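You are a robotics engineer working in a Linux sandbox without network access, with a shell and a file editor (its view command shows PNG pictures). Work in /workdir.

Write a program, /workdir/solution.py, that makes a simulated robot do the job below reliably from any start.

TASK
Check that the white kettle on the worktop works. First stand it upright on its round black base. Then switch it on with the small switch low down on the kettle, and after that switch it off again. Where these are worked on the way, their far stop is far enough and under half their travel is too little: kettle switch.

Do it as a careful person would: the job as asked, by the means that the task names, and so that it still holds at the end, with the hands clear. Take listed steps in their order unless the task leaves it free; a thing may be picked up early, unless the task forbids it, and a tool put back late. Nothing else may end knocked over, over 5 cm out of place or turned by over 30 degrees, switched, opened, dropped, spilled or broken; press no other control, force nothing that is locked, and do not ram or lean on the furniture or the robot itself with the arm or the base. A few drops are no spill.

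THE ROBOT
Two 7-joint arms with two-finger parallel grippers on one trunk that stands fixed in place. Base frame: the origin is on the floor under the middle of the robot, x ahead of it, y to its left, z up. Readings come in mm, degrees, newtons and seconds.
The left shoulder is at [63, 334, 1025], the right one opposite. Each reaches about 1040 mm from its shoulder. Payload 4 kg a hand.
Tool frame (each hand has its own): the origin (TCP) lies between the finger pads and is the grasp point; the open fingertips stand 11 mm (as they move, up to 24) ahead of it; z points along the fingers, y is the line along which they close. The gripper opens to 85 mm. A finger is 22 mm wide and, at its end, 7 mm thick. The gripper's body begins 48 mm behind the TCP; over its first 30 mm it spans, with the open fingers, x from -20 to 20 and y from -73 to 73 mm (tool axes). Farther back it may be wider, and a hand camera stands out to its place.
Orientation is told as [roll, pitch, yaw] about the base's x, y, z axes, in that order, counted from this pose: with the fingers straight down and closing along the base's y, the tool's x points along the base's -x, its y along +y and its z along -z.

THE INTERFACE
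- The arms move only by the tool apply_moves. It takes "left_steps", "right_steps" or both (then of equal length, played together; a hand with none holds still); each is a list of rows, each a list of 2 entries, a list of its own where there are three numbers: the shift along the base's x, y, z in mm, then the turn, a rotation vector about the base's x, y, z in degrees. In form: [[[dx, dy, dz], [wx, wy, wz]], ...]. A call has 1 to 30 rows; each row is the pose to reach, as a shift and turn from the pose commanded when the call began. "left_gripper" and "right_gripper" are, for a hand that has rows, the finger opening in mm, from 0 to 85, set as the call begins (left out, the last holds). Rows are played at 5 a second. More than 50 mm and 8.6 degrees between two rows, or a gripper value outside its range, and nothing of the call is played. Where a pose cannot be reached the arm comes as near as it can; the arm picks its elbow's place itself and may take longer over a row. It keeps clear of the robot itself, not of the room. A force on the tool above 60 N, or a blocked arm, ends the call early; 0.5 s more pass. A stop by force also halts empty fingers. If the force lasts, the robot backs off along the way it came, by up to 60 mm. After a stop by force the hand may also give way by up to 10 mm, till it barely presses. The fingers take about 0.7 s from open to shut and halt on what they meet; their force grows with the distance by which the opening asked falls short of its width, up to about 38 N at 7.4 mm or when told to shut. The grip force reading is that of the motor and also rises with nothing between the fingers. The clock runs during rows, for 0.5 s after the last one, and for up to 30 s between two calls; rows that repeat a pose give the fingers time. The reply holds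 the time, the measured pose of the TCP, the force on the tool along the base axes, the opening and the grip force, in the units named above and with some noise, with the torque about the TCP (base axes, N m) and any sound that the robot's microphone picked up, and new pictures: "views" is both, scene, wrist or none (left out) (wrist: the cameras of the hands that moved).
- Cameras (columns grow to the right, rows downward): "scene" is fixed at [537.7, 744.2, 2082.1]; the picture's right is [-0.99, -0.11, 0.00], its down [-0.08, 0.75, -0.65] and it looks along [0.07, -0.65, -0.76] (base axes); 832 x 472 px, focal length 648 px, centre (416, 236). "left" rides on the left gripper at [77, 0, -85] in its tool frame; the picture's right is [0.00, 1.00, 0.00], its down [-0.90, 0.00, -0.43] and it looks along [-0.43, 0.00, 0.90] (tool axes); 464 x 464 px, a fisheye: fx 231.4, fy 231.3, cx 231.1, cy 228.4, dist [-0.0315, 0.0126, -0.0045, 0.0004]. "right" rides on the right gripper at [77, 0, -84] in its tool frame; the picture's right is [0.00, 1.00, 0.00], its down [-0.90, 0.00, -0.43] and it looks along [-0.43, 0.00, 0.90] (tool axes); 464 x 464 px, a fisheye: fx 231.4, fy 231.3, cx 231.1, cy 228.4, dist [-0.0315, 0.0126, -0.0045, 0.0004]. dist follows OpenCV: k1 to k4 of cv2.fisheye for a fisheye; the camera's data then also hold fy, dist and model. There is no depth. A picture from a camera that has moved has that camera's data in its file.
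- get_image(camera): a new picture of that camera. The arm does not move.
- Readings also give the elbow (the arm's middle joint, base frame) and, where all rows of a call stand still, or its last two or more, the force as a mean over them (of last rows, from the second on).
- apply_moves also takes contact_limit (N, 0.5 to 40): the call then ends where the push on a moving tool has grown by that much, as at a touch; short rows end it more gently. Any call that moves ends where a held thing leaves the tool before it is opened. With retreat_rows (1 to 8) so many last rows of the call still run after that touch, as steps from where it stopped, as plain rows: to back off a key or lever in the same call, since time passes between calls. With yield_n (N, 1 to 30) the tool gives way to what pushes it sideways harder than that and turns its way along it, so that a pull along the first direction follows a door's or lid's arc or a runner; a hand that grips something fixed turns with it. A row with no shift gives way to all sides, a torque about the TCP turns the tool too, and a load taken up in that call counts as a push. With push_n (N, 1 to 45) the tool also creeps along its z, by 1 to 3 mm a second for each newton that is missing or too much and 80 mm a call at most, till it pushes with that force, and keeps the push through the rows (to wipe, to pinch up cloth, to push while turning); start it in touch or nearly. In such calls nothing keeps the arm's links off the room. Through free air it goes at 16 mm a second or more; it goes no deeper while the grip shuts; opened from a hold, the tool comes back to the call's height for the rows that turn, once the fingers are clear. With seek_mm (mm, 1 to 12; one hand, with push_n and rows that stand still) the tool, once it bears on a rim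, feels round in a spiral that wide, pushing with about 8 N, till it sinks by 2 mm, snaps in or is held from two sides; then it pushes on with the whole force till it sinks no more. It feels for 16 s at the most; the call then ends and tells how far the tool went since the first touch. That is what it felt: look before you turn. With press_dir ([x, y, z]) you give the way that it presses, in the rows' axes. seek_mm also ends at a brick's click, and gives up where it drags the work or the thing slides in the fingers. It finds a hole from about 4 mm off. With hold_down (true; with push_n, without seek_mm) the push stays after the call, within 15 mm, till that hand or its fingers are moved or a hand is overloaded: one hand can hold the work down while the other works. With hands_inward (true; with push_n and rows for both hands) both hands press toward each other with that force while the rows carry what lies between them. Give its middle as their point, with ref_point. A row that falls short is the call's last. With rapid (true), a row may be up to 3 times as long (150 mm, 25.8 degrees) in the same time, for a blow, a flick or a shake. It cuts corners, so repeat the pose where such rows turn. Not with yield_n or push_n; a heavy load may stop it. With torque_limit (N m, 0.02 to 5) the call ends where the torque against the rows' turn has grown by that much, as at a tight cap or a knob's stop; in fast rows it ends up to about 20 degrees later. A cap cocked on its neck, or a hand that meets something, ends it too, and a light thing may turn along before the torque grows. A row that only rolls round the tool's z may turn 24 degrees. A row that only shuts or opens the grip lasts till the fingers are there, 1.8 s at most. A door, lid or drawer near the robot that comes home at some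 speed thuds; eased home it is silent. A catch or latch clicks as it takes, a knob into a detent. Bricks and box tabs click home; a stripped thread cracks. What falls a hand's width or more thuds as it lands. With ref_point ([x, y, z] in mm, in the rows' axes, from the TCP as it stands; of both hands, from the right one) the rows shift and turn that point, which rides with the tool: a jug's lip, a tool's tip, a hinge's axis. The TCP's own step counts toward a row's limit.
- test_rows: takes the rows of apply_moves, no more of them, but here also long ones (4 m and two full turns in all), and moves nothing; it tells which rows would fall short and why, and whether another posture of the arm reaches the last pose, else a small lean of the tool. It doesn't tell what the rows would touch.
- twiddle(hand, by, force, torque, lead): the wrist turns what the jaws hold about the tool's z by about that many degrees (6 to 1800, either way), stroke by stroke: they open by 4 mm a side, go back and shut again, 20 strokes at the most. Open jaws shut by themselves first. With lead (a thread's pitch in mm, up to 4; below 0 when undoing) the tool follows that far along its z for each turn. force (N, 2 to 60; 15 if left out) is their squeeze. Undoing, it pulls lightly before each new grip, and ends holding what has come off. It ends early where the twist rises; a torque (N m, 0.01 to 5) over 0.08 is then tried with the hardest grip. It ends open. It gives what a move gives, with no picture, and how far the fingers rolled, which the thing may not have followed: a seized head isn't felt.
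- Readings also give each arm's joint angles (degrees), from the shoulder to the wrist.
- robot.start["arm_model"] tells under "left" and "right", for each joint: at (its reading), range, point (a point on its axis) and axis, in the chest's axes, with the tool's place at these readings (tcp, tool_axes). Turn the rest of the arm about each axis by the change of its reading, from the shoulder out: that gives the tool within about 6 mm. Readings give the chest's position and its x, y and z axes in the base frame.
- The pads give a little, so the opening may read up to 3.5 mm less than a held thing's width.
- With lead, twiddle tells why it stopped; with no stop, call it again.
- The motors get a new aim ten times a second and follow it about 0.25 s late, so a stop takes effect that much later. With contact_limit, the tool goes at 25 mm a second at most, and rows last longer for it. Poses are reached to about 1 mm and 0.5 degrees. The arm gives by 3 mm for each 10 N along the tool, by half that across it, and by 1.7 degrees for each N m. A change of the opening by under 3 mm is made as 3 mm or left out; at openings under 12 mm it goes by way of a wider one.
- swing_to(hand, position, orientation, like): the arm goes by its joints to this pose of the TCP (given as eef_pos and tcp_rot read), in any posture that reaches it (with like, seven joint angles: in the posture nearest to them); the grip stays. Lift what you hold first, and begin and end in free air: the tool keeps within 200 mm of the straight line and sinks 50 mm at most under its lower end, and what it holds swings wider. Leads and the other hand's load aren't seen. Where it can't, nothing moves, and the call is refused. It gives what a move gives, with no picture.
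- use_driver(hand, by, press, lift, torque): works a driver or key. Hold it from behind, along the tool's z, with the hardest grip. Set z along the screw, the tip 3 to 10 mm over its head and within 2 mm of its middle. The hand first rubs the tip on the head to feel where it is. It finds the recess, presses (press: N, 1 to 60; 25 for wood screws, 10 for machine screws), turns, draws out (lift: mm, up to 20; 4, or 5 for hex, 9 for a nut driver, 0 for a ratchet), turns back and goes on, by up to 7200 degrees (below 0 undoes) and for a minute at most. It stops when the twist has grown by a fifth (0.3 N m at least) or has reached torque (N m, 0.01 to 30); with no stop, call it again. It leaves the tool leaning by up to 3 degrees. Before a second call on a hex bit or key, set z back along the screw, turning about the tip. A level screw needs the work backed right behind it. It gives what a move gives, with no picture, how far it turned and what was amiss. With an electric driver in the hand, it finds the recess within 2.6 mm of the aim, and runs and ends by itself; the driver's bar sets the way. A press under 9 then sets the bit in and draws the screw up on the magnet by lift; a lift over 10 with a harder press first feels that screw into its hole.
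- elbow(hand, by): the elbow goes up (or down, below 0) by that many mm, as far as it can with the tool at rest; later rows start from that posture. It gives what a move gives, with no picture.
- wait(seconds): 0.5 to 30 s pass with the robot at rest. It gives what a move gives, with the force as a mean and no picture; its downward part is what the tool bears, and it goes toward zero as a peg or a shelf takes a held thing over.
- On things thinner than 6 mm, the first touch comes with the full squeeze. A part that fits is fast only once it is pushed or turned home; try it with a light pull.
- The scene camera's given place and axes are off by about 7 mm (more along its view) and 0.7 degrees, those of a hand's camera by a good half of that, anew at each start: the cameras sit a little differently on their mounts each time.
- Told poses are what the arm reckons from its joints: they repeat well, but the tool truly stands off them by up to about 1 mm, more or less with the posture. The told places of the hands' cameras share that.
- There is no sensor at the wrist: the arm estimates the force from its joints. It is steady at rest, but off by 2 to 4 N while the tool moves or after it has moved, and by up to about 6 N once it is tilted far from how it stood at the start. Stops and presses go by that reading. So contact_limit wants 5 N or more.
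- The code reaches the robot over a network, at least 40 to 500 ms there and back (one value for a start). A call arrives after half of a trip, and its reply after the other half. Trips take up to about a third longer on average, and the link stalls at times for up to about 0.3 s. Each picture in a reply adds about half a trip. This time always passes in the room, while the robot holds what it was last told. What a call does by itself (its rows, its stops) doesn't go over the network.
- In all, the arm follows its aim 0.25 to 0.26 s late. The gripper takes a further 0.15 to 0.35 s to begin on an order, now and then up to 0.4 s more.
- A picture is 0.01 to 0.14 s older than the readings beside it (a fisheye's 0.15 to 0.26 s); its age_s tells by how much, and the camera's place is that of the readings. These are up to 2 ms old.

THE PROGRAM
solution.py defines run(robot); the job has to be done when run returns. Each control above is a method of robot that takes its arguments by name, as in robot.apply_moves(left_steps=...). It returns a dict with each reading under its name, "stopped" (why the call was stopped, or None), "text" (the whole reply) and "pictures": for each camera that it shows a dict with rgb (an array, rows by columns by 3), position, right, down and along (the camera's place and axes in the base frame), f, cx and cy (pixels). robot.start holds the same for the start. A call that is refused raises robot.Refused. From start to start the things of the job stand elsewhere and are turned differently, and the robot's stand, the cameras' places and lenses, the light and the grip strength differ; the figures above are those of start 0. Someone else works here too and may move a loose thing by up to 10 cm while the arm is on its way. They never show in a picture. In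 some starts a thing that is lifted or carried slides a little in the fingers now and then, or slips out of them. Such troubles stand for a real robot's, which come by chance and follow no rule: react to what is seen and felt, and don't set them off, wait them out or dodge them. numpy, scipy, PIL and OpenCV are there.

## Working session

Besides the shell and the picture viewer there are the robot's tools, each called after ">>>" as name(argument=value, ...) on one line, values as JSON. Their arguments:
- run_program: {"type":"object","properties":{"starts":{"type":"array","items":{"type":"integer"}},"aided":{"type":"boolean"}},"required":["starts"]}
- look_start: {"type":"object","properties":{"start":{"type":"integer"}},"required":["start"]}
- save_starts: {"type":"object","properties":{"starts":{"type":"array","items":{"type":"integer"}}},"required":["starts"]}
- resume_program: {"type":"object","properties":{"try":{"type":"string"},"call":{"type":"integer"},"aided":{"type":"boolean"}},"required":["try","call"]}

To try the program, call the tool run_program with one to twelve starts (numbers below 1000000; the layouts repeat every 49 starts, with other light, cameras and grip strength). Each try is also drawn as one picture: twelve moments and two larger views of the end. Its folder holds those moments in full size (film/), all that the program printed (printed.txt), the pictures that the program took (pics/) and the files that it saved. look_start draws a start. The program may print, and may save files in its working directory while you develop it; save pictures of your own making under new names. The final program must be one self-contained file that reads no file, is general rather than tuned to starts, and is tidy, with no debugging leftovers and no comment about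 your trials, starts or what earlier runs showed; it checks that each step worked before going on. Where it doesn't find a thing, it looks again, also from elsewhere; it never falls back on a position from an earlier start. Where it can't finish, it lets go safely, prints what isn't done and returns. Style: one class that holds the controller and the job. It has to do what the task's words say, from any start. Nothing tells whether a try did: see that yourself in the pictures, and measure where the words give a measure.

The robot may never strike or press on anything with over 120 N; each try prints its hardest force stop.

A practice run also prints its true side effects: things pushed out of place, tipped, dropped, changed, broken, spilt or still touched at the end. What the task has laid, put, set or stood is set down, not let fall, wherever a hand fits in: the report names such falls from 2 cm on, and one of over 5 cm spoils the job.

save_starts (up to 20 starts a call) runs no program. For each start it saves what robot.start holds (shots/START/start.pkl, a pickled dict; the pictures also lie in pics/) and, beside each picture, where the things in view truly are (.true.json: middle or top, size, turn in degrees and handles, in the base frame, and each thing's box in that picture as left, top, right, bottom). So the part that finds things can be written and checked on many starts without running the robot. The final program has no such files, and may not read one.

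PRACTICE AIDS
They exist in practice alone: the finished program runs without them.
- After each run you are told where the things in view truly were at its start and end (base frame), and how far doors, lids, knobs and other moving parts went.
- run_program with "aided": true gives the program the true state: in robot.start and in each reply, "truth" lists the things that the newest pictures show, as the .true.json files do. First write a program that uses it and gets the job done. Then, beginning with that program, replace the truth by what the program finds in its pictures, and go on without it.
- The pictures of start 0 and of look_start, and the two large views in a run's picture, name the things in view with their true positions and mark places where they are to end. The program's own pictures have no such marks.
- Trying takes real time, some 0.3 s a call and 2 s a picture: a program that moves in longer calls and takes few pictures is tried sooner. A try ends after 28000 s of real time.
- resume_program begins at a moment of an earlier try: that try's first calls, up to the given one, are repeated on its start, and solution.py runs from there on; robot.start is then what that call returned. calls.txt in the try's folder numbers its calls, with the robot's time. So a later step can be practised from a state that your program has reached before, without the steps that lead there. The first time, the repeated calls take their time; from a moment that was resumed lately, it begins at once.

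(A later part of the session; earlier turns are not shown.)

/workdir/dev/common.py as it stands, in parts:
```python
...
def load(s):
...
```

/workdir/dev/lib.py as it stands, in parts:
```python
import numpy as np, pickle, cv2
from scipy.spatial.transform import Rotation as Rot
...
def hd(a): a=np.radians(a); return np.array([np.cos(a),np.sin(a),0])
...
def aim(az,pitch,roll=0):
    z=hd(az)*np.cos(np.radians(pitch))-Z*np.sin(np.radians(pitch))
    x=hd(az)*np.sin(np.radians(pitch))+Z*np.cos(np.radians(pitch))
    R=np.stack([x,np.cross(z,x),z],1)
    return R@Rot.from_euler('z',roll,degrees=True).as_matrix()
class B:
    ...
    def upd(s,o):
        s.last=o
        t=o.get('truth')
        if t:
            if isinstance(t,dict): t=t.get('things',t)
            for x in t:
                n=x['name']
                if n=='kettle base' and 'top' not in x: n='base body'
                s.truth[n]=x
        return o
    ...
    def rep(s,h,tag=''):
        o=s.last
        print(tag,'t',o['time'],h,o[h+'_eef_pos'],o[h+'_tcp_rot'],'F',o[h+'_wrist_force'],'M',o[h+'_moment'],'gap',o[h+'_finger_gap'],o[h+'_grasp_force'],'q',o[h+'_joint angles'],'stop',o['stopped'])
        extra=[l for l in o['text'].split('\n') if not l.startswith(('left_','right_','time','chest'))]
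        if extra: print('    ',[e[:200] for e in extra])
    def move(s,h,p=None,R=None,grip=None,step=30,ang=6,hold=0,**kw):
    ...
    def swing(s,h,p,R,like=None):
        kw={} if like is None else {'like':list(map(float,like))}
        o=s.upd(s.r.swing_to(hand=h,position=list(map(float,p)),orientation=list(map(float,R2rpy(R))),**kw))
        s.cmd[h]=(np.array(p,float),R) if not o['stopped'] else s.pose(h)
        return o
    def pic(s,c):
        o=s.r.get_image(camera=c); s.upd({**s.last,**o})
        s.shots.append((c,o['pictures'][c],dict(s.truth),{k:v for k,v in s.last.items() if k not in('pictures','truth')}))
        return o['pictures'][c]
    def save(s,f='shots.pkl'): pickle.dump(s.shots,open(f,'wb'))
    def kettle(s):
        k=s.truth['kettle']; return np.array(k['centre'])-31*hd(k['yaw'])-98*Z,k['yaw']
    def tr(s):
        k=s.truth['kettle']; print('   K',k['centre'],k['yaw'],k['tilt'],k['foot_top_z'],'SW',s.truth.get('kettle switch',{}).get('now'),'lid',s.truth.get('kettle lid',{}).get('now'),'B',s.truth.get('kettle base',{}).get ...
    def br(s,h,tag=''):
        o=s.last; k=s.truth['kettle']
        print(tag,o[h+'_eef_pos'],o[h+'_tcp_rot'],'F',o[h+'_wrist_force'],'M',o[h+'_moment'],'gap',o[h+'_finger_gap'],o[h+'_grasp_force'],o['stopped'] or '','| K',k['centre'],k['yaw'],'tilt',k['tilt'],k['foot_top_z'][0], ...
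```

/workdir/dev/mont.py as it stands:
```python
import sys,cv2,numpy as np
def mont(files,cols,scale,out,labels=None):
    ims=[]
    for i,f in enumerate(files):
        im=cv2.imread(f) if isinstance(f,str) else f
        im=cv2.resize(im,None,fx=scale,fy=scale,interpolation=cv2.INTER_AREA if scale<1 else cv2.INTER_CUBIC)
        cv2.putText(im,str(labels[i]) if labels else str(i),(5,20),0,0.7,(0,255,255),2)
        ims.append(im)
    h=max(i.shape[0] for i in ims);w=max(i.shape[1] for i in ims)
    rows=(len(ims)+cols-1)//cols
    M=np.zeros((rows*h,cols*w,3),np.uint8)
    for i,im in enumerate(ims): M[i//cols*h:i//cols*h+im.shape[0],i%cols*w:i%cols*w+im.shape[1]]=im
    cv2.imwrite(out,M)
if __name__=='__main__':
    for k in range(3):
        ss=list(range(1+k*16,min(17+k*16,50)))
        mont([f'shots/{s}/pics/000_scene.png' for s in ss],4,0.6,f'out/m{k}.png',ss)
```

View /workdir/out/a.png

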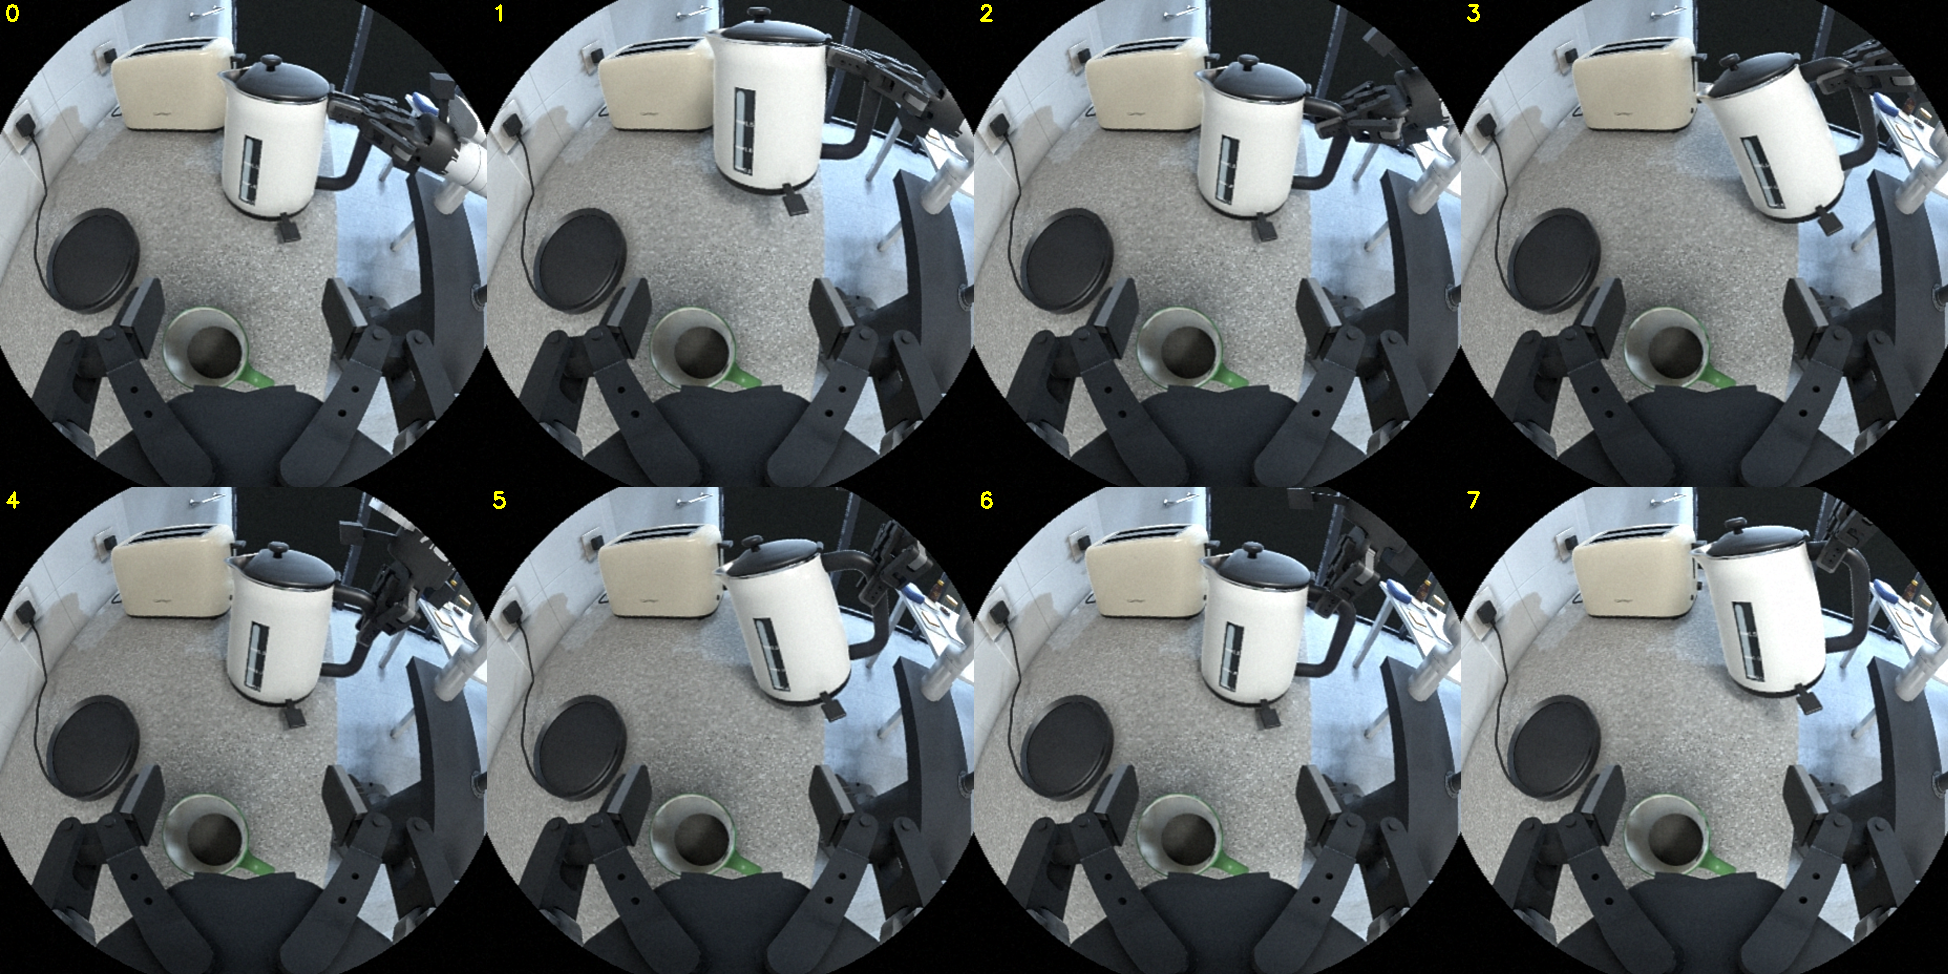

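```bash
cd /workdir; cat > dev/exp3.py <<'E'
def run(robot):
    b=B(robot)
    K,yaw=b.kettle(); Bs=np.array(b.truth['kettle base']['top'])
    b.swing('left',Bs+hd(150)*300+Z*220,aim(-40,35)); b.pic('left')
    r,z,pitch=85,178,2
    R=aim(yaw+180,pitch); g=K+hd(yaw)*r+Z*z
    b.swing('right',g-R[:,2]*110+Z*30,R)
    b.move('right',g-R[:,2]*90,R,grip=50)
    b.move('right',g,contact_limit=8); b.br('right',' at')
    b.move('right',grip=0,hold=6); b.pic('left'); b.br('right','grip'); b.pic('right')
    b.move('right',g+Z*50,step=5,hold=3); b.pic('left'); b.br('right','lift'); b.pic('right')
    y2=210
    R2=aim(y2+180,pitch-3); g2=Bs+hd(y2)*r+Z*z
    b.move('right',g2+Z*33,R2,step=15); b.pic('left'); b.br('right','carry'); b.rep('right'); print(b.truth['kettle lid']['centre'])
    k=b.truth['kettle']; print(Bs, np.array(k['centre'])-31*hd(k['yaw']))
    d=Bs-(np.array(k['centre'])-31*hd(k['yaw'])); d[2]=0
    g2=g2+d
    b.move('right',g2+Z*33)
    for dz in (15,10,5,0,-4):
        b.move('right',g2+Z*dz,step=3,hold=3); b.pic('left'); b.br('right','down'); b.tr()
    b.move('right',grip=50,hold=5); b.pic('left'); b.br('right','open'); b.tr()
    b.move('right',g2-R2[:,2]*100); b.pic('right'); b.br('right','off'); b.tr()
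    K,yaw=b.kettle(); print(K,yaw,b.truth['kettle switch'])
    R=aim(yaw-60+180,35); g=K+hd(yaw-60)*(110+10)+Z*(22+8)
    b.move('left',g-R[:,2]*80,R,grip=50); b.pic('left'); b.rep('left')
    b.move('left',g,contact_limit=8); b.pic('left'); b.br('left','at'); b.pic('right')
    b.move('left',grip=0,hold=6); b.pic('right'); b.br('left','grip')
    for dz in list(range(-2,-17,-2))+list(range(-14,8,2)):
        b.move('left',g+Z*dz,hold=2); b.pic('right'); b.br('left','sw %d'%dz)
        extra=[l for l in b.last['text'].split('\n') if 'sound' in l]
    b.move('left',g,hold=2); b.move('left',grip=50,hold=4); b.move('left',g-R[:,2]*80); b.pic('left'); b.br('left','end')
    b.save()
E
python3 - <<'E'
s=open('/workdir/dev/lib.py').read()
s=s.replace("        s.last=o\n","        s.last=o\n        for l in o['text'].split('\\n'):\n            if 'sound' in l or 'heard' in l or 'click' in l: print('   >>',l)\n",1)
s=s.replace("import numpy as np, pickle, cv2","import numpy as np, pickle, cv2, warnings\nwarnings.filterwarnings('ignore')")
open('/workdir/dev/lib.py','w').write(s)
E
cat dev/lib.py dev/exp3.py > solution.py
```

```text
(no output)
```

>>> run_program(starts=[34], aided=true)

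```text
start 34: the program crashed; ended at 6 s after 3 calls; force stops 0; side effects: none; picture: runs/006_start34/film.png
truly, at the start (base frame, mm): kettle middle [595.0, -54.0, 1008.0], turned -142.0 degrees; kettle base top [1004.0, -44.0, 927.0], turned -137.0 degrees; kettle switch middle [517.0, 8.0, 932.0], turned to -0.0 degrees (shut 0.0, open 14.0); kettle lid middle [617.0, -37.0, 1109.0], turned to -0.0 degrees (shut 0.0, open 82.0); mug middle [655.0, 171.0, 957.0], turned 154.0 degrees; toaster browning dial middle [691.0, -356.0, 948.0], turned to 100.0 degrees (shut 0.0, open 250.0); toaster lever middle [803.0, -337.0, 1036.0], slid to -0.0 (shut 0.0, open 76.0)
truly, at the end (base frame, mm): kettle middle [595.0, -54.0, 1008.0], turned -142.0 degrees; kettle base top [1004.0, -44.0, 927.0], turned -137.0 degrees; kettle switch middle [517.0, 8.0, 932.0], turned to -0.0 degrees (shut 0.0, open 14.0); kettle lid middle [617.0, -37.0, 1109.0], turned to -0.0 degrees (shut 0.0, open 82.0); mug middle [655.0, 171.0, 957.0], turned 154.0 degrees; kettle base middle [1004.0, -44.0, 921.0], turned -47.0 degrees; toaster browning dial middle [691.0, -356.0, 948.0], turned to 100.0 degrees (shut 0.0, open 250.0); kettle base cord middle [1112.0, -11.0, 987.0]; kettle base plug middle [1102.0, -128.0, 1080.0], turned -96.0 degrees; toaster lever middle [803.0, -337.0, 1036.0], slid to -0.0 (shut 0.0, open 76.0); top pantry unit drawer middle [737.0, -137.0, 777.0], slid to 0.0 (shut 0.0, open 475.0)
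truly, parts that move: kettle switch turns from 0 (shut) to 14 (open) degrees: -0 at the start, -0 to -0 on the way, -0 at the end; kettle lid turns from 0 (shut) to 82 (open) degrees: -0 at the start, -0 to -0 on the way, -0 at the end; toaster browning dial turns from 0 (shut) to 250 (open) degrees: 100 at the start, 100 to 100 on the way, 100 at the end; toaster lever slides from 0 (shut) to 76 (open) mm: -0 at the start, -0 to -0 on the way, -0 at the end; top pantry unit drawer slides from 0 (shut) to 475 (open) mm: 0 at the start, 0 to 0 on the way, 0 at the end
Traceback (most recent call last):
  File "solution.py", line 74, in run
    b.swing('right',g-R[:,2]*110+Z*30,R)
    ~~~~~~~^^^^^^^^^^^^^^^^^^^^^^^^^^^^^
  File "solution.py", line 53, in swing
    o=s.upd(s.r.swing_to(hand=h,position=list(map(float,p)),orientation=list(map(float,R2rpy(R))),**kw))
            ~~~~~~~~~~~~^^^^^^^^^^^^^^^^^^^^^^^^^^^^^^^^^^^^^^^^^^^^^^^^^^^^^^^^^^^^^^^^^^^^^^^^^^^^^^^
Refused: it found no way there; nothing moved
```

```bash
cd /workdir; d=$(ls -d runs/* | tail -1); head -40 $d/printed.txt
```

```text
Traceback (most recent call last):
  File "solution.py", line 74, in run
    b.swing('right',g-R[:,2]*110+Z*30,R)
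    ~~~~~~~^^^^^^^^^^^^^^^^^^^^^^^^^^^^^
  File "solution.py", line 53, in swing
    o=s.upd(s.r.swing_to(hand=h,position=list(map(float,p)),orientation=list(map(float,R2rpy(R))),**kw))
            ~~~~~~~~~~~~^^^^^^^^^^^^^^^^^^^^^^^^^^^^^^^^^^^^^^^^^^^^^^^^^^^^^^^^^^^^^^^^^^^^^^^^^^^^^^^
Refused: it found no way there; nothing moved
```

```bash
cd /workdir; cat > dev/z.py <<'E'
from common import *
from scipy.spatial.transform import Rotation as Rot
np.set_printoptions(precision=2,suppress=True)
for s in (0,34):
  d,T=load(s)
  print(d['chest position'],d['chest axes'])
  for h in ('left','right'):
    m=d['arm_model'][h]; P=np.array(m['point']+[m['tcp']]); A=np.array(m['axis']); Rt=np.array(m['tool_axes']).T
    for i in range(6,-1,-1):
        R=Rot.from_rotvec(-A[i]/np.linalg.norm(A[i])*m['at'][i],degrees=True).as_matrix()
        P[i+1:]=(P[i+1:]-P[i])@R.T+P[i]; A[i+1:]=A[i+1:]@R.T; Rt=R@Rt
    print(h); print(np.c_[P[:7],A]); print(P[7]); print(Rt)
for s in range(49):
  d,T=load(s); print(s,d['left_eef_pos'],d['left_tcp_rot'],d['left_joint angles'],d['right_eef_pos'],d['right_tcp_rot'],d['right_joint angles'],d['chest position'])
E
python3 dev/z.py
```

```text
[0.0, -0.0, 1025.0] [[1.0, -0.0004, 0.0], [0.0004, 1.0, 0.0], [0.0, 0.0, 1.0]]
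left
[[  60.    330.   -128.4     0.      0.     -1.  ]
 [  60.01  335.38    0.     -0.      1.      0.  ]
 [  60.05  341.72  210.43    0.      0.      1.  ]
 [  60.02  335.37  420.73   -0.      1.      0.  ]
 [  59.99  329.    629.15    0.     -0.      1.  ]
 [  59.99  328.86  735.13    0.      1.     -0.  ]
 [  60.08  328.66  902.63    0.      0.      1.  ]]
[  60.12  328.7  1044.63]
[[-1.  0.  0.]
 [-0. -1.  0.]
 [ 0.  0.  1.]]
right
[[  60.   -330.   -128.4     0.      0.      1.  ]
 [  59.99 -335.42    0.      0.      1.      0.  ]
 [  59.97 -341.72  210.42    0.      0.     -1.  ]
 [  59.89 -335.36  420.75   -0.      1.      0.  ]
 [  59.82 -328.99  629.19    0.      0.     -1.  ]
 [  59.85 -328.83  735.17   -0.      1.      0.  ]
 [  59.86 -328.69  902.67    0.     -0.     -1.  ]]
[  59.85 -328.76 1044.67]
[[-1.  0. -0.]
 [-0. -1.  0.]
 [-0.  0.  1.]]
[0.1, 0.2, 1024.8] [[1.0, 0.0, 0.0], [0.0, 1.0, 0.0], [0.0, 0.0, 1.0]]
left
[[  60.    330.   -128.4     0.      0.     -1.  ]
 [  60.01  335.4     0.      0.      1.      0.  ]
 [  59.99  341.74  210.34    0.      0.      1.  ]
 [  60.06  335.35  420.75    0.      1.      0.  ]
 [  60.11  329.03  629.15    0.     -0.      1.  ]
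 [  60.08  328.81  735.12    0.      1.      0.  ]
 [  60.15  328.67  902.62    0.     -0.      1.  ]]
[  60.16  328.73 1044.62]
[[-1. -0.  0.]
 [ 0. -1. -0.]
 [ 0. -0.  1.]]
right
[[  60.   -330.   -128.4     0.      0.      1.  ]
 [  59.97 -335.34    0.     -0.      1.      0.  ]
 [  59.98 -341.71  210.35    0.     -0.     -1.  ]
 [  59.97 -335.42  420.74    0.      1.      0.  ]
 [  59.86 -329.02  629.15    0.      0.     -1.  ]
 [  59.85 -328.85  735.06   -0.      1.      0.  ]
 [  59.82 -328.6   902.56    0.      0.     -1.  ]]
[  59.9  -328.55 1044.56]
[[-1.  0. -0.]
 [-0. -1. -0.]
 [-0. -0.  1.]]
0 [367.5, 80.9, 1167.1] [0.0, 0.0, 0.0] [35.1, 11.6, -5.0, 71.2, 1.0, 97.2, 140.2] [377.3, -263.3, 1197.0] [-0.1, 0.0, -0.1] [-52.4, 16.4, -87.8, 75.1, 16.9, 103.7, 148.8] [0.0, -0.0, 1025.0]
1 [358.4, 113.6, 1199.7] [0.0, 0.0, 0.0] [21.7, 9.3, -17.9, 68.5, 2.9, 102.6, 141.3] [342.6, -154.5, 1167.2] [0.0, 0.0, 0.1] [12.9, 3.4, -20.3, 81.0, 1.2, 95.7, 147.1] [0.0, 0.0, 1024.7]
2 [347.7, 144.6, 1167.3] [0.0, 0.0, 0.0] [31.7, 4.0, -1.0, 80.1, 0.1, 95.8, 147.3] [364.0, -94.5, 1167.0] [0.0, 0.0, 0.0] [36.8, 10.0, -0.9, 73.2, 0.2, 96.8, 142.2] [0.1, -0.2, 1024.8]
3 [371.6, 59.0, 1191.4] [0.0, -0.1, -0.1] [24.4, 16.3, -25.3, 62.0, 7.2, 103.0, 132.9] [367.4, -278.0, 1167.3] [0.0, -0.2, -0.1] [-54.2, 30.9, -109.1, 83.1, 30.4, 105.5, 131.1] [0.1, -0.1, 1024.8]
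4 [391.6, 240.4, 1190.2] [0.0, -0.1, 0.0] [-5.7, 5.7, -23.7, 74.6, 2.3, 100.1, 162.6] [364.7, -93.1, 1191.5] [0.0, 0.0, 0.0] [36.9, 10.7, -1.1, 67.9, 0.2, 101.4, 142.1] [-0.3, -0.0, 1024.6]
5 [359.8, 109.4, 1192.7] [0.1, 0.1, -0.1] [30.8, 9.1, -6.8, 69.7, 1.1, 101.4, 142.7] [338.4, -164.8, 1187.3] [0.0, 0.0, 0.0] [30.7, 1.9, 0.3, 78.7, 0.0, 99.4, 149.5] [-0.2, -0.1, 1024.7]
6 [371.3, 58.4, 1167.0] [-0.1, 0.1, 0.0] [35.4, 14.3, -7.8, 67.8, 1.8, 98.0, 137.3] [324.2, -190.9, 1239.9] [0.0, 0.0, -0.1] [28.8, 0.2, 1.3, 70.4, 0.0, 109.3, 152.5] [0.0, -0.1, 1024.7]
7 [374.9, -28.5, 1227.6] [-0.1, 0.0, 0.0] [48.5, 27.7, -0.2, 35.9, 0.0, 116.4, 131.5] [345.0, -420.2, 1167.3] [0.0, 0.0, -0.1] [-115.6, -12.6, -76.9, 84.6, -12.4, 98.1, -142.9] [-0.1, -0.0, 1024.8]
8 [358.5, 113.7, 1167.0] [0.0, 0.0, 0.0] [35.9, 7.7, 0.2, 76.0, 0.0, 96.4, 144.3] [325.5, -188.0, 1227.0] [0.0, 0.0, -0.1] [28.8, 0.0, 0.9, 73.2, 0.0, 106.8, 152.1] [0.0, -0.0, 1024.9]
9 [305.6, 219.0, 1222.2] [0.0, 0.0, 0.0] [91.3, -11.0, 52.3, 79.6, 9.0, 107.0, 143.1] [346.0, -531.6, 1166.7] [-0.1, 0.2, 0.1] [-1.2, 5.1, 38.7, 79.9, -3.1, 96.1, -140.4] [-0.1, 0.1, 1024.8]
10 [314.7, 205.6, 1200.4] [0.1, 0.1, -0.1] [27.8, -3.2, 1.8, 81.3, 0.1, 102.1, 154.2] [353.9, -128.5, 1167.1] [-0.1, 0.0, -0.1] [34.0, 6.0, -0.3, 77.9, 0.1, 96.1, 145.6] [-0.1, 0.0, 1024.8]
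11 [359.6, 110.6, 1166.9] [0.0, 0.0, 0.0] [35.2, 8.1, -1.0, 75.5, 0.1, 96.4, 143.8] [306.1, -218.2, 1244.5] [0.0, 0.0, 0.0] [90.9, -9.0, 53.7, 74.3, 7.8, 110.9, 145.3] [0.1, -0.1, 1024.9]
12 [363.6, 95.5, 1203.2] [-0.1, 0.0, -0.1] [31.0, 11.0, -8.7, 65.5, 1.6, 103.6, 141.0] [317.9, -201.9, 1238.9] [0.0, -0.1, 0.0] [49.4, -2.0, 22.0, 72.8, 0.8, 109.1, 152.8] [0.0, 0.1, 1025.0]
13 [356.8, 119.2, 1166.7] [0.1, 0.1, 0.1] [35.3, 7.1, 0.1, 76.7, 0.0, 96.3, 144.8] [409.3, -210.0, 1167.1] [0.0, 0.0, 0.0] [-24.7, 14.5, -59.0, 74.6, 12.5, 97.6, 148.3] [0.0, -0.1, 1024.9]
14 [390.9, 507.8, 1166.5] [-0.1, 0.0, 0.0] [-8.5, 8.6, 24.8, 75.6, -3.7, 96.6, -147.4] [370.8, 63.1, 1192.9] [0.0, 0.0, -0.1] [50.7, 29.6, -1.9, 39.7, 1.0, 110.8, 127.9] [0.0, -0.1, 1024.7]
15 [319.9, 198.2, 1196.3] [0.0, 0.0, 0.0] [29.9, -2.5, 3.0, 81.3, 0.1, 101.1, 153.2] [351.4, -523.9, 1166.9] [0.0, 0.0, 0.0] [4.1, 5.2, 43.3, 80.1, -3.6, 96.1, -141.4] [0.1, -0.1, 1024.6]
16 [345.8, 149.1, 1166.8] [0.1, 0.1, 0.1] [16.3, 4.2, -17.5, 80.2, 1.3, 95.9, 146.3] [357.1, -118.3, 1166.9] [0.0, 0.0, 0.1] [33.9, 7.1, -1.5, 76.6, 0.2, 96.2, 144.6] [0.1, -0.1, 1024.9]
17 [356.8, 119.9, 1167.1] [0.0, 0.0, 0.0] [25.9, 7.4, -11.0, 76.5, 1.4, 96.2, 143.3] [406.2, -214.5, 1167.2] [0.0, 0.0, 0.1] [-21.7, 12.2, -51.9, 75.3, 9.7, 97.1, 151.7] [-0.0, 0.1, 1024.8]
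18 [372.3, 269.9, 1166.9] [0.0, 0.0, 0.0] [1.1, 1.0, -9.8, 83.4, 0.2, 95.6, 169.2] [369.0, -73.8, 1166.6] [0.0, 0.0, 0.0] [37.4, 12.4, -2.8, 70.2, 0.6, 97.4, 139.9] [-0.1, 0.0, 1024.9]
19 [364.3, 280.7, 1167.1] [0.0, -0.1, 0.0] [-99.9, -22.3, -73.1, 83.5, -21.9, 102.3, -156.8] [370.7, -489.7, 1167.3] [0.0, 0.0, 0.0] [9.2, 5.0, 41.6, 80.1, -3.3, 96.2, -148.1] [0.0, -0.0, 1024.9]
20 [357.0, 117.6, 1166.6] [0.0, 0.1, -0.1] [32.8, 7.3, -3.0, 76.5, 0.4, 96.2, 144.3] [322.3, -194.4, 1190.6] [0.2, 0.0, -0.2] [26.9, -1.9, 0.0, 81.9, -0.2, 100.0, 152.9] [0.1, -0.1, 1024.8]
21 [370.4, 65.6, 1166.7] [0.0, 0.0, 0.0] [39.6, 13.2, -0.9, 69.1, 0.2, 97.7, 139.6] [405.2, -216.7, 1166.9] [0.0, 0.0, 0.0] [-22.2, 11.9, -51.8, 75.6, 9.4, 97.0, 152.1] [0.0, 0.1, 1024.7]
22 [401.5, 223.9, 1166.5] [0.1, 0.0, -0.1] [-14.3, 8.7, -38.0, 76.8, 5.4, 96.3, 157.2] [366.0, -86.3, 1167.0] [0.1, 0.0, 0.0] [40.1, 10.8, 2.3, 72.2, -0.5, 97.0, 142.2] [0.1, -0.1, 1024.8]
23 [366.8, 84.0, 1167.3] [-0.1, 0.0, 0.1] [36.0, 11.2, -3.2, 71.7, 0.5, 97.1, 140.8] [338.3, -164.6, 1193.5] [0.0, 0.0, -0.1] [31.1, 2.0, 0.6, 77.5, 0.0, 100.5, 149.5] [-0.0, 0.0, 1024.7]
24 [316.8, 202.0, 1241.1] [0.1, 0.1, 0.1] [41.3, -1.6, 14.4, 72.1, 0.5, 109.6, 153.2] [357.5, -117.0, 1167.4] [0.0, -0.1, 0.1] [34.1, 7.3, -1.6, 76.4, 0.2, 96.3, 144.4] [0.0, -0.2, 1024.9]
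25 [357.5, 117.8, 1206.0] [0.0, -0.1, 0.0] [30.7, 8.3, -5.7, 68.1, 0.9, 103.6, 143.8] [370.6, -271.9, 1206.6] [0.0, 0.0, 0.0] [-55.9, 17.2, -92.2, 74.1, 17.8, 105.8, 148.6] [-0.0, -0.1, 1024.9]
26 [401.7, 223.1, 1167.0] [0.0, 0.0, -0.1] [1.0, 7.0, -19.0, 77.2, 2.3, 96.1, 160.4] [359.4, -109.6, 1166.5] [-0.1, 0.1, 0.0] [34.6, 8.3, -1.9, 75.4, 0.2, 96.5, 143.6] [-0.1, 0.0, 1025.0]
27 [361.4, 105.0, 1166.7] [0.0, 0.0, 0.0] [35.2, 8.8, -1.7, 74.7, 0.3, 96.5, 143.2] [339.0, -162.5, 1214.9] [0.0, 0.0, 0.0] [31.0, 2.8, 0.3, 72.6, 0.0, 104.6, 149.4] [-0.1, 0.1, 1024.7]
28 [338.9, 163.5, 1202.5] [0.0, 0.0, 0.0] [32.5, 2.3, 2.0, 75.4, -0.1, 102.3, 149.5] [355.8, -121.0, 1167.3] [-0.1, 0.0, 0.1] [33.8, 6.9, -1.5, 76.9, 0.3, 96.3, 144.8] [-0.1, 0.1, 1024.7]
29 [362.7, 101.3, 1166.6] [0.0, 0.1, 0.1] [36.9, 9.2, 0.1, 74.2, -0.1, 96.6, 143.0] [340.3, -160.4, 1167.0] [-0.1, -0.1, 0.0] [16.9, 2.5, -14.9, 81.9, 0.8, 95.7, 148.2] [-0.0, 0.0, 1024.6]
30 [352.2, 132.6, 1167.0] [0.0, 0.0, 0.0] [25.8, 5.8, -9.3, 78.3, 1.0, 96.0, 145.0] [359.9, -111.1, 1206.3] [0.0, -0.1, -0.2] [31.0, 9.2, -6.4, 66.9, 1.1, 103.8, 142.8] [-0.1, -0.1, 1024.8]
31 [315.1, 206.1, 1219.9] [-0.1, -0.1, 0.0] [75.6, -5.6, 43.9, 78.3, 4.0, 105.5, 149.2] [353.5, -127.4, 1192.4] [0.0, 0.0, 0.1] [33.1, 6.6, -1.5, 72.6, 0.1, 100.8, 145.5] [-0.1, -0.0, 1024.9]
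32 [328.3, 184.0, 1210.2] [0.0, 0.0, 0.0] [37.1, -0.3, 8.8, 76.6, 0.0, 103.7, 151.7] [363.9, -94.7, 1167.6] [0.2, -0.1, 0.0] [36.5, 9.8, -1.2, 73.3, 0.2, 96.7, 142.3] [-0.2, 0.0, 1024.7]
33 [347.8, 142.2, 1211.5] [-0.1, -0.1, -0.1] [29.7, 5.4, -3.7, 70.4, 0.4, 104.1, 146.8] [354.5, -124.1, 1189.5] [0.1, 0.0, 0.1] [32.3, 6.8, -2.8, 72.9, 0.2, 100.2, 145.1] [-0.0, 0.0, 1024.6]
34 [412.6, 201.4, 1167.5] [0.0, 0.0, 0.0] [-2.2, 10.4, -28.2, 74.0, 4.9, 96.8, 155.1] [398.5, -230.7, 1167.3] [0.0, 0.0, 0.0] [-37.8, 16.0, -73.6, 77.0, 15.5, 98.0, 147.0] [0.1, 0.2, 1024.8]
35 [368.0, 78.3, 1167.2] [0.0, 0.0, 0.0] [35.7, 11.9, -4.5, 70.8, 0.9, 97.3, 140.0] [392.2, -239.9, 1167.4] [0.1, -0.1, -0.1] [-36.3, 10.6, -63.1, 78.4, 9.5, 96.5, 154.7] [-0.1, -0.1, 1024.9]
36 [353.5, 129.2, 1167.1] [0.0, 0.0, 0.0] [33.1, 5.9, -1.2, 78.0, 0.1, 96.1, 145.7] [393.3, -238.2, 1167.2] [0.2, 0.1, 0.0] [130.8, -27.9, 77.6, 81.1, 27.8, 103.6, 132.4] [-0.2, 0.1, 1024.8]
37 [396.1, 233.9, 1166.7] [-0.1, 0.1, 0.0] [-37.9, 14.2, -70.5, 77.6, 13.3, 97.4, 149.7] [363.1, -97.7, 1206.5] [0.0, 0.0, 0.0] [32.9, 10.8, -5.9, 65.0, 1.1, 104.3, 141.6] [0.1, -0.2, 1024.8]
38 [358.7, 114.0, 1167.2] [0.0, -0.1, -0.1] [31.2, 7.8, -5.5, 75.9, 0.8, 96.3, 143.6] [352.0, -133.5, 1166.9] [0.0, 0.0, -0.1] [33.6, 5.4, -0.2, 78.7, 0.0, 96.0, 146.2] [0.1, -0.1, 1024.9]
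39 [341.7, 157.1, 1166.8] [0.1, 0.1, 0.0] [12.9, 3.3, -19.8, 81.3, 1.1, 95.8, 147.4] [354.5, -124.4, 1198.2] [0.1, 0.0, 0.0] [33.5, 7.0, -1.4, 71.0, 0.1, 101.9, 145.2] [-0.3, 0.1, 1024.8]
40 [459.7, 11.5, 1167.1] [0.0, 0.0, 0.0] [36.9, 29.8, -3.4, 44.2, 1.8, 105.9, 140.6] [422.3, -405.0, 1167.0] [-0.1, 0.0, 0.0] [46.7, 17.6, 83.4, 77.4, -17.7, 99.9, -146.8] [0.1, -0.0, 1024.8]
41 [367.4, 80.4, 1212.7] [0.0, 0.0, 0.0] [35.8, 13.1, -4.5, 60.8, 1.1, 106.2, 140.1] [394.0, -237.8, 1166.9] [0.0, 0.0, 0.0] [130.0, -26.1, 79.6, 81.1, 26.2, 102.5, 134.6] [-0.0, -0.1, 1024.8]
42 [355.5, 123.4, 1167.1] [0.0, 0.0, 0.0] [23.1, 7.1, -13.8, 76.9, 1.7, 96.2, 143.3] [338.4, -164.0, 1217.3] [0.0, 0.0, 0.0] [30.4, 2.8, -0.2, 72.1, 0.0, 105.1, 149.4] [-0.1, 0.0, 1024.8]
43 [339.0, 424.7, 1220.6] [0.0, 0.0, 0.0] [-8.8, -1.4, 9.9, 75.8, 0.2, 105.6, -161.3] [458.6, 28.5, 1167.0] [-0.1, 0.0, 0.0] [40.6, 35.0, -3.9, 35.2, 2.4, 109.9, 137.1] [-0.0, 0.0, 1024.8]
44 [321.7, 195.6, 1236.4] [0.0, 0.1, 0.4] [36.2, -0.7, 9.2, 72.1, 0.0, 108.7, 152.7] [364.3, -94.1, 1167.0] [0.0, 0.0, 0.0] [35.6, 10.1, -2.6, 73.1, 0.4, 96.8, 141.9] [-0.0, 0.1, 1024.9]
45 [414.8, 197.6, 1166.9] [0.0, 0.1, -0.3] [0.9, 10.6, -24.9, 73.6, 4.5, 96.8, 155.4] [357.3, -117.7, 1166.6] [0.0, 0.0, 0.0] [34.0, 7.3, -1.6, 76.5, 0.2, 96.3, 144.4] [0.2, 0.2, 1024.8]
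46 [368.7, 78.8, 1206.7] [0.1, 0.0, 0.1] [36.0, 13.2, -4.3, 61.8, 1.1, 105.1, 140.0] [414.5, -198.0, 1167.2] [-0.1, -0.1, 0.0] [-15.2, 13.6, -48.0, 73.2, 10.3, 97.4, 149.4] [-0.2, 0.0, 1025.0]
47 [372.1, 270.5, 1167.4] [0.0, 0.0, 0.1] [-57.0, 22.3, -98.7, 82.1, 22.4, 100.6, 141.8] [367.5, -81.7, 1167.7] [0.1, -0.1, 0.0] [36.2, 11.4, -3.3, 71.3, 0.6, 97.2, 140.6] [-0.2, -0.0, 1024.7]
48 [340.4, 158.9, 1219.7] [-0.1, 0.1, 0.2] [30.9, 3.5, -0.1, 70.9, -0.1, 105.6, 148.7] [317.4, -567.6, 1167.3] [0.0, 0.0, 0.0] [-17.3, 4.8, 29.0, 79.7, -2.4, 96.0, -134.1] [-0.1, 0.0, 1024.7]
```

```bash
cd /workdir; python3 - <<'E'
s=open('/workdir/dev/exp3.py').read()
s=s.replace("y2=210","y2=203").replace("Bs+hd(150)*300+Z*220,aim(-40,35)","Bs+hd(125)*330+Z*220,aim(-60,35)").replace("g-R[:,2]*110+Z*30","g-R[:,2]*90+Z*30")
open('/workdir/dev/exp3.py','w').write(s)
E
cat dev/lib.py dev/exp3.py > solution.py
```

```text
(no output)
```

>>> run_program(starts=[36], aided=true)

```text
start 36: the program ran to its end; ended at 103 s after 77 calls; force stops 0; side effects: none; picture: runs/007_start36/film.png
truly, at the start (base frame, mm): kettle middle [643.0, -110.0, 1008.0], turned 157.0 degrees; kettle base top [941.0, -114.0, 927.0], turned 123.0 degrees; kettle switch middle [659.0, -12.0, 932.0], turned to -0.0 degrees (shut 0.0, open 14.0); kettle lid middle [669.0, -122.0, 1109.0], turned to -0.0 degrees (shut 0.0, open 82.0); mug middle [665.0, 148.0, 957.0], turned 158.0 degrees; toaster browning dial middle [739.0, -375.0, 948.0], turned to 100.0 degrees (shut 0.0, open 250.0)
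truly, at the end (base frame, mm): kettle middle [911.0, -123.0, 1024.0], turned -157.0 degrees; kettle switch middle [851.0, -43.0, 948.0], turned to 0.0 degrees (shut 0.0, open 14.0); kettle lid middle [937.0, -112.0, 1125.0], turned to -0.0 degrees (shut 0.0, open 82.0); mug middle [665.0, 148.0, 957.0], turned 158.0 degrees; toaster lever middle [850.0, -348.0, 1036.0], slid to -0.0 (shut 0.0, open 76.0); toaster cancel button middle [745.0, -315.0, 948.0], slid to -0.0 (shut 0.0, open 2.0); kettle base middle [941.0, -114.0, 921.0], turned -147.0 degrees; toaster middle [881.0, -349.0, 1005.0], turned -92.0 degrees; toaster browning dial middle [739.0, -375.0, 948.0], turned to 100.0 degrees (shut 0.0, open 250.0); top pantry unit drawer middle [769.0, -153.0, 777.0], slid to 0.0 (shut 0.0, open 475.0); kettle base cord middle [1070.0, -145.0, 939.0]; kettle base plug middle [1133.0, -117.0, 1080.0], turned -92.0 degrees; second pantry unit drawer middle [769.0, -153.0, 634.0], slid to 0.0 (shut 0.0, open 475.0); toaster cord middle [1090.0, -412.0, 944.0]; toaster plug middle [1122.0, -447.0, 1080.0], turned -92.0 degrees
truly, parts that move: kettle switch turns from 0 (shut) to 14 (open) degrees: -0 at the start, -0 to 1.3 on the way, 0 at the end; kettle lid turns from 0 (shut) to 82 (open) degrees: -0 at the start, -0 to -0 on the way, -0 at the end; toaster browning dial turns from 0 (shut) to 250 (open) degrees: 100 at the start, 100 to 100 on the way, 100 at the end; top pantry unit drawer slides from 0 (shut) to 475 (open) mm: 0 at the start, 0 to 0 on the way, 0 at the end; toaster lever slides from 0 (shut) to 76 (open) mm: -0 at the start, -0 to -0 on the way, -0 at the end; second pantry unit drawer slides from 0 (shut) to 475 (open) mm: 0 at the start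, 0 to 0 on the way, 0 at the end; toaster cancel button slides from 0 (shut) to 2 (open) mm: -0 at the start, -0 to -0 on the way, -0 at the end
] M [-0.6, 0.01, -0.9] gap 26.0 39.5  | K [911.0, -123.0, 1024.0] -157.0 tilt 0 926.0 SW 0.6
sw -12 [844.2, -37.9, 955.6] [-0.2, 55.9, 142.7] F [-0.8, 6.0, 7.7] M [-0.45, -0.12, -0.37] gap 26.0 39.2  | K [911.0, -123.0, 1024.0] -157.0 tilt 0 926.0 SW 0.8
sw -14 [844.3, -37.9, 955.4] [-0.3, 56.2, 142.7] F [-0.9, 6.3, 9.4] M [-0.66, -0.11, -0.96] gap 26.0 39.9  | K [912.0, -123.0, 1024.0] -157.0 tilt 0 926.0 SW 1.1
sw -16 [844.5, -38.1, 955.3] [-0.3, 56.3, 142.6] F [-2.3, 6.0, 10.4] M [-0.34, -0.39, -0.59] gap 26.0 39.8  | K [912.0, -123.0, 1024.0] -157.0 tilt 0 926.0 SW 1.3
sw -14 [844.6, -38.1, 955.3] [-0.3, 56.2, 142.6] F [-1.0, 5.5, 9.3] M [-0.47, -0.23, -0.38] gap 26.0 40.0  | K [912.0, -123.0, 1024.0] -157.0 tilt 0 926.0 SW 1.3
sw -12 [844.7, -38.2, 955.5] [-0.2, 56.0, 142.7] F [-0.8, 6.0, 8.3] M [-0.53, -0.11, -1.05] gap 26.0 39.8  | K [912.0, -123.0, 1024.0] -157.0 tilt 0 926.0 SW 1.2
sw -10 [844.7, -38.3, 955.6] [-0.2, 55.8, 142.8] F [-0.3, 5.0, 7.0] M [-0.31, -0.23, -1.1] gap 26.0 39.8  | K [912.0, -123.0, 1024.0] -157.0 tilt 0 926.0 SW 1.0
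sw -8 [844.6, -38.3, 955.8] [-0.1, 55.6, 142.8] F [0.7, 4.6, 5.5] M [-0.22, -0.21, -1.03] gap 26.0 39.6  | K [912.0, -123.0, 1024.0] -157.0 tilt 0 926.0 SW 0.8
sw -6 [844.5, -38.5, 955.7] [-0.1, 55.4, 142.9] F [2.0, 3.9, 3.5] M [-0.29, -0.13, -0.39] gap 26.0 39.9  | K [912.0, -123.0, 1024.0] -157.0 tilt 0 926.0 SW 0.6
sw -4 [844.3, -38.5, 955.8] [-0.1, 55.3, 142.9] F [2.9, 3.7, 2.1] M [-0.49, 0.03, -0.74] gap 26.0 39.3  | K [911.0, -123.0, 1024.0] -157.0 tilt 0 926.0 SW 0.4
sw -2 [844.2, -38.5, 955.9] [-0.1, 55.1, 142.9] F [3.5, 3.2, 0.7] M [-0.25, -0.13, -0.72] gap 26.0 39.5  | K [911.0, -123.0, 1024.0] -157.0 tilt 0 926.0 SW 0.3
sw 0 [844.1, -38.4, 956.1] [-0.1, 55.0, 142.9] F [2.2, 2.8, -0.8] M [-0.22, -0.19, -0.51] gap 26.0 40.0  | K [911.0, -123.0, 1024.0] -157.0 tilt 0 926.0 SW 0.1
sw 2 [844.1, -38.1, 956.2] [-0.1, 54.8, 142.8] F [0.1, 3.8, -4.8] M [-0.15, -0.03, -0.7] gap 26.0 39.5  | K [911.0, -123.0, 1024.0] -157.0 tilt 0 926.0 SW -0.0
sw 4 [844.2, -38.0, 957.7] [-0.2, 54.3, 142.7] F [1.4, 3.8, -9.8] M [-0.02, -0.17, -0.63] gap 26.0 39.9  | K [911.0, -123.0, 1024.0] -157.0 tilt 0 926.0 SW -0.0
sw 6 [843.9, -37.5, 959.1] [-0.4, 54.2, 142.5] F [1.3, 2.9, -11.5] M [-0.05, 0.06, -0.76] gap 26.0 40.3  | K [911.0, -123.0, 1025.0] -157.0 tilt 1 926.0 SW 0.1
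end [791.3, 2.4, 1001.9] [0.1, 54.9, 143.0] F [2.0, 3.3, -3.6] M [-0.3, -0.18, -0.68] gap 50.0 0.0  | K [911.0, -123.0, 1024.0] -157.0 tilt 0 926.0 SW 0.0
```

```bash
cd /workdir; d=$(ls -d runs/* | tail -1); head -40 $d/printed.txt
```

```text
 at [593.6, -88.9, 1088.1] [-3.5, 87.9, 153.3] F [-1.6, -1.1, -5.2] M [-0.25, -0.47, 0.22] gap 50.4 0.0  | K [643.0, -110.0, 1008.0] 157.0 tilt 0 910.0 SW -0.0
grip [593.5, -89.1, 1088.1] [-3.2, 87.9, 153.6] F [-1.8, -1.3, -4.9] M [-0.08, -0.64, 0.36] gap 24.0 39.5  | K [643.0, -110.0, 1008.0] 157.0 tilt 0 910.0 SW 0.0
lift [593.2, -89.3, 1137.6] [-1.8, 87.7, 155.3] F [-2.9, -0.2, -20.2] M [0.04, -0.1, 0.14] gap 24.0 40.1  | K [639.0, -108.0, 1055.0] 157.0 tilt 3 952.0 SW 0.0
carry [863.5, -148.5, 1134.4] [100.4, 89.1, -56.7] F [-0.9, -0.1, -18.9] M [-0.1, 0.11, -0.16] gap 24.0 39.7  | K [912.0, -128.0, 1053.0] -157.0 tilt 1 951.0 SW 0.0
 t 39.8 right [863.5, -148.5, 1134.4] [100.4, 89.1, -56.7] F [-0.9, -0.1, -18.9] M [-0.1, 0.11, -0.16] gap 24.0 39.7 q [-28.1, 69.1, -78.4, 86.7, 173.6, 33.1, -107.1] stop None
     ['taken']
[939.0, -115.0, 1153.0]
[ 941. -114.  927.] [ 940.53565046 -115.88733502 1053.        ]
down [863.9, -145.2, 1119.8] [-61.8, 90.0, 141.1] F [0.0, -0.5, -19.2] M [-0.01, 0.02, 0.01] gap 24.0 39.6  | K [911.0, -123.0, 1039.0] -157.0 tilt 1 939.0 SW 0.0
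   K [911.0, -123.0, 1039.0] -157.0 1 [939.0, 1139.0] SW 0.0 lid -0.0 B [941.0, -114.0, 927.0]
down [863.8, -145.0, 1115.8] [178.9, 89.4, 21.9] F [-1.5, -0.6, -18.4] M [-0.01, 0.17, -0.08] gap 24.0 40.0  | K [912.0, -122.0, 1035.0] -157.0 tilt 1 935.0 SW 0.0
   K [912.0, -122.0, 1035.0] -157.0 1 [935.0, 1134.0] SW 0.0 lid -0.0 B [941.0, -114.0, 927.0]
down [863.3, -145.4, 1110.7] [179.2, 89.4, 22.2] F [-0.4, -0.5, -17.7] M [0.02, 0.28, -0.09] gap 24.0 39.5  | K [911.0, -123.0, 1029.0] -157.0 tilt 1 930.0 SW 0.0
   K [911.0, -123.0, 1029.0] -157.0 1 [930.0, 1129.0] SW 0.0 lid -0.0 B [941.0, -114.0, 927.0]
down [863.5, -145.0, 1106.6] [177.4, 89.1, 20.4] F [-2.5, -1.3, -16.9] M [0.1, 0.0, -0.11] gap 24.0 39.7  | K [912.0, -122.0, 1026.0] -157.0 tilt 1 926.0 SW 0.0
   K [912.0, -122.0, 1026.0] -157.0 1 [926.0, 1126.0] SW 0.0 lid -0.0 B [941.0, -114.0, 927.0]
down [862.9, -144.4, 1104.3] [-179.2, 88.3, 23.8] F [-1.7, -0.8, -14.6] M [0.28, -0.22, 0.0] gap 24.0 39.8  | K [912.0, -121.0, 1024.0] -157.0 tilt 0 926.0 SW 0.0
   K [912.0, -121.0, 1024.0] -157.0 0 [926.0, 1123.0] SW 0.0 lid -0.0 B [941.0, -114.0, 927.0]
open [862.8, -145.4, 1101.6] [-175.9, 88.7, 27.1] F [-0.6, -0.8, -5.0] M [0.41, -0.67, 0.02] gap 49.6 0.1  | K [911.0, -122.0, 1024.0] -157.0 tilt 0 926.0 SW 0.0
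   K [911.0, -122.0, 1024.0] -157.0 0 [926.0, 1122.0] SW 0.0 lid -0.0 B [941.0, -114.0, 927.0]
off [771.2, -184.7, 1103.4] [-174.6, 88.8, 28.4] F [-1.0, 0.5, -5.5] M [0.53, -0.86, -0.17] gap 49.6 0.1  | K [911.0, -122.0, 1024.0] -157.0 tilt 0 926.0 SW 0.0
   K [911.0, -122.0, 1024.0] -157.0 0 [926.0, 1122.0] SW 0.0 lid -0.0 B [941.0, -114.0, 927.0]
[ 939.53565046 -109.88733502  926.        ] -157.0 {'name': 'kettle switch', 'centre': [851.0, -42.0, 948.0], 'handles': [[847.0, -39.0, 952.0]], 'moves': 'turns', 'axis': [-0.61, -0.8, 0.0], 'pivot': [882.0, -66.0, 948.0], 'now': 0.0, 'shut_open': [0.0, 14.0]}
 t 61.5 left [791.5, 2.8, 1001.6] [0.0, 55.2, 142.9] F [1.1, 3.7, -3.3] M [-0.42, -0.27, -0.82] gap 50.4 0.1 q [14.6, 42.8, -6.3, 77.3, -60.1, 13.9, 73.4] stop None
     ['taken']
at [843.4, -38.2, 955.7] [0.0, 55.2, 142.7] F [0.0, 4.2, -1.8] M [-0.3, -0.14, -0.61] gap 50.4 0.1  | K [911.0, -122.0, 1024.0] -157.0 tilt 0 926.0 SW 0.0
grip [843.8, -37.4, 956.2] [-0.1, 55.3, 142.9] F [0.8, 5.4, -1.7] M [-0.28, 0.06, -0.7] gap 26.0 39.5  | K [911.0, -122.0, 1024.0] -157.0 tilt 0 926.0 SW 0.0
sw -2 [843.7, -37.5, 956.0] [-0.1, 55.4, 142.9] F [0.3, 5.0, 0.6] M [-0.32, 0.0, -0.6] gap 26.0 39.9  | K [911.0, -122.0, 1024.0] -157.0 tilt 0 926.0 SW 0.2
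sw -4 [843.8, -37.4, 956.1] [-0.1, 55.3, 142.8] F [-1.2, 5.9, 2.2] M [-0.3, -0.16, -0.52] gap 26.0 39.4  | K [911.0, -122.0, 1024.0] -157.0 tilt 0 926.0 SW 0.1
sw -6 [843.9, -37.5, 956.0] [-0.1, 55.5, 142.8] F [-0.9, 5.6, 3.4] M [-0.44, -0.05, -0.47] gap 26.0 39.6  | K [911.0, -123.0, 1024.0] -157.0 tilt 0 926.0 SW 0.3
sw -8 [844.1, -37.6, 955.8] [-0.1, 55.6, 142.8] F [-1.5, 6.5, 4.9] M [-0.59, 0.0, -0.64] gap 26.0 39.9  | K [911.0, -123.0, 1024.0] -157.0 tilt 0 926.0 SW 0.5
sw -10 [844.1, -37.7, 955.8] [-0.2, 55.7, 142.7] F [-2.4, 6.8, 6.8] M [-0.6, 0.01, -0.9] gap 26.0 39.5  | K [911.0, -123.0, 1024.0] -157.0 tilt 0 926.0 SW 0.6
sw -12 [844.2, -37.9, 955.6] [-0.2, 55.9, 142.7] F [-0.8, 6.0, 7.7] M [-0.45, -0.12, -0.37] gap 26.0 39.2  | K [911.0, -123.0, 1024.0] -157.0 tilt 0 926.0 SW 0.8
sw -14 [844.3, -37.9, 955.4] [-0.3, 56.2, 142.7] F [-0.9, 6.3, 9.4] M [-0.66, -0.11, -0.96] gap 26.0 39.9  | K [912.0, -123.0, 1024.0] -157.0 tilt 0 926.0 SW 1.1
sw -16 [844.5, -38.1, 955.3] [-0.3, 56.3, 142.6] F [-2.3, 6.0, 10.4] M [-0.34, -0.39, -0.59] gap 26.0 39.8  | K [912.0, -123.0, 1024.0] -157.0 tilt 0 926.0 SW 1.3
sw -14 [844.6, -38.1, 955.3] [-0.3, 56.2, 142.6] F [-1.0, 5.5, 9.3] M [-0.47, -0.23, -0.38] gap 26.0 40.0  | K [912.0, -123.0, 1024.0] -157.0 tilt 0 926.0 SW 1.3
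sw -12 [844.7, -38.2, 955.5] [-0.2, 56.0, 142.7] F [-0.8, 6.0, 8.3] M [-0.53, -0.11, -1.05] gap 26.0 39.8  | K [912.0, -123.0, 1024.0] -157.0 tilt 0 926.0 SW 1.2
sw -10 [844.7, -38.3, 955.6] [-0.2, 55.8, 142.8] F [-0.3, 5.0, 7.0] M [-0.31, -0.23, -1.1] gap 26.0 39.8  | K [912.0, -123.0, 1024.0] -157.0 tilt 0 926.0 SW 1.0
sw -8 [844.6, -38.3, 955.8] [-0.1, 55.6, 142.8] F [0.7, 4.6, 5.5] M [-0.22, -0.21, -1.03] gap 26.0 39.6  | K [912.0, -123.0, 1024.0] -157.0 tilt 0 926.0 SW 0.8
sw -6 [844.5, -38.5, 955.7] [-0.1, 55.4, 142.9] F [2.0, 3.9, 3.5] M [-0.29, -0.13, -0.39] gap 26.0 39.9  | K [912.0, -123.0, 1024.0] -157.0 tilt 0 926.0 SW 0.6
```

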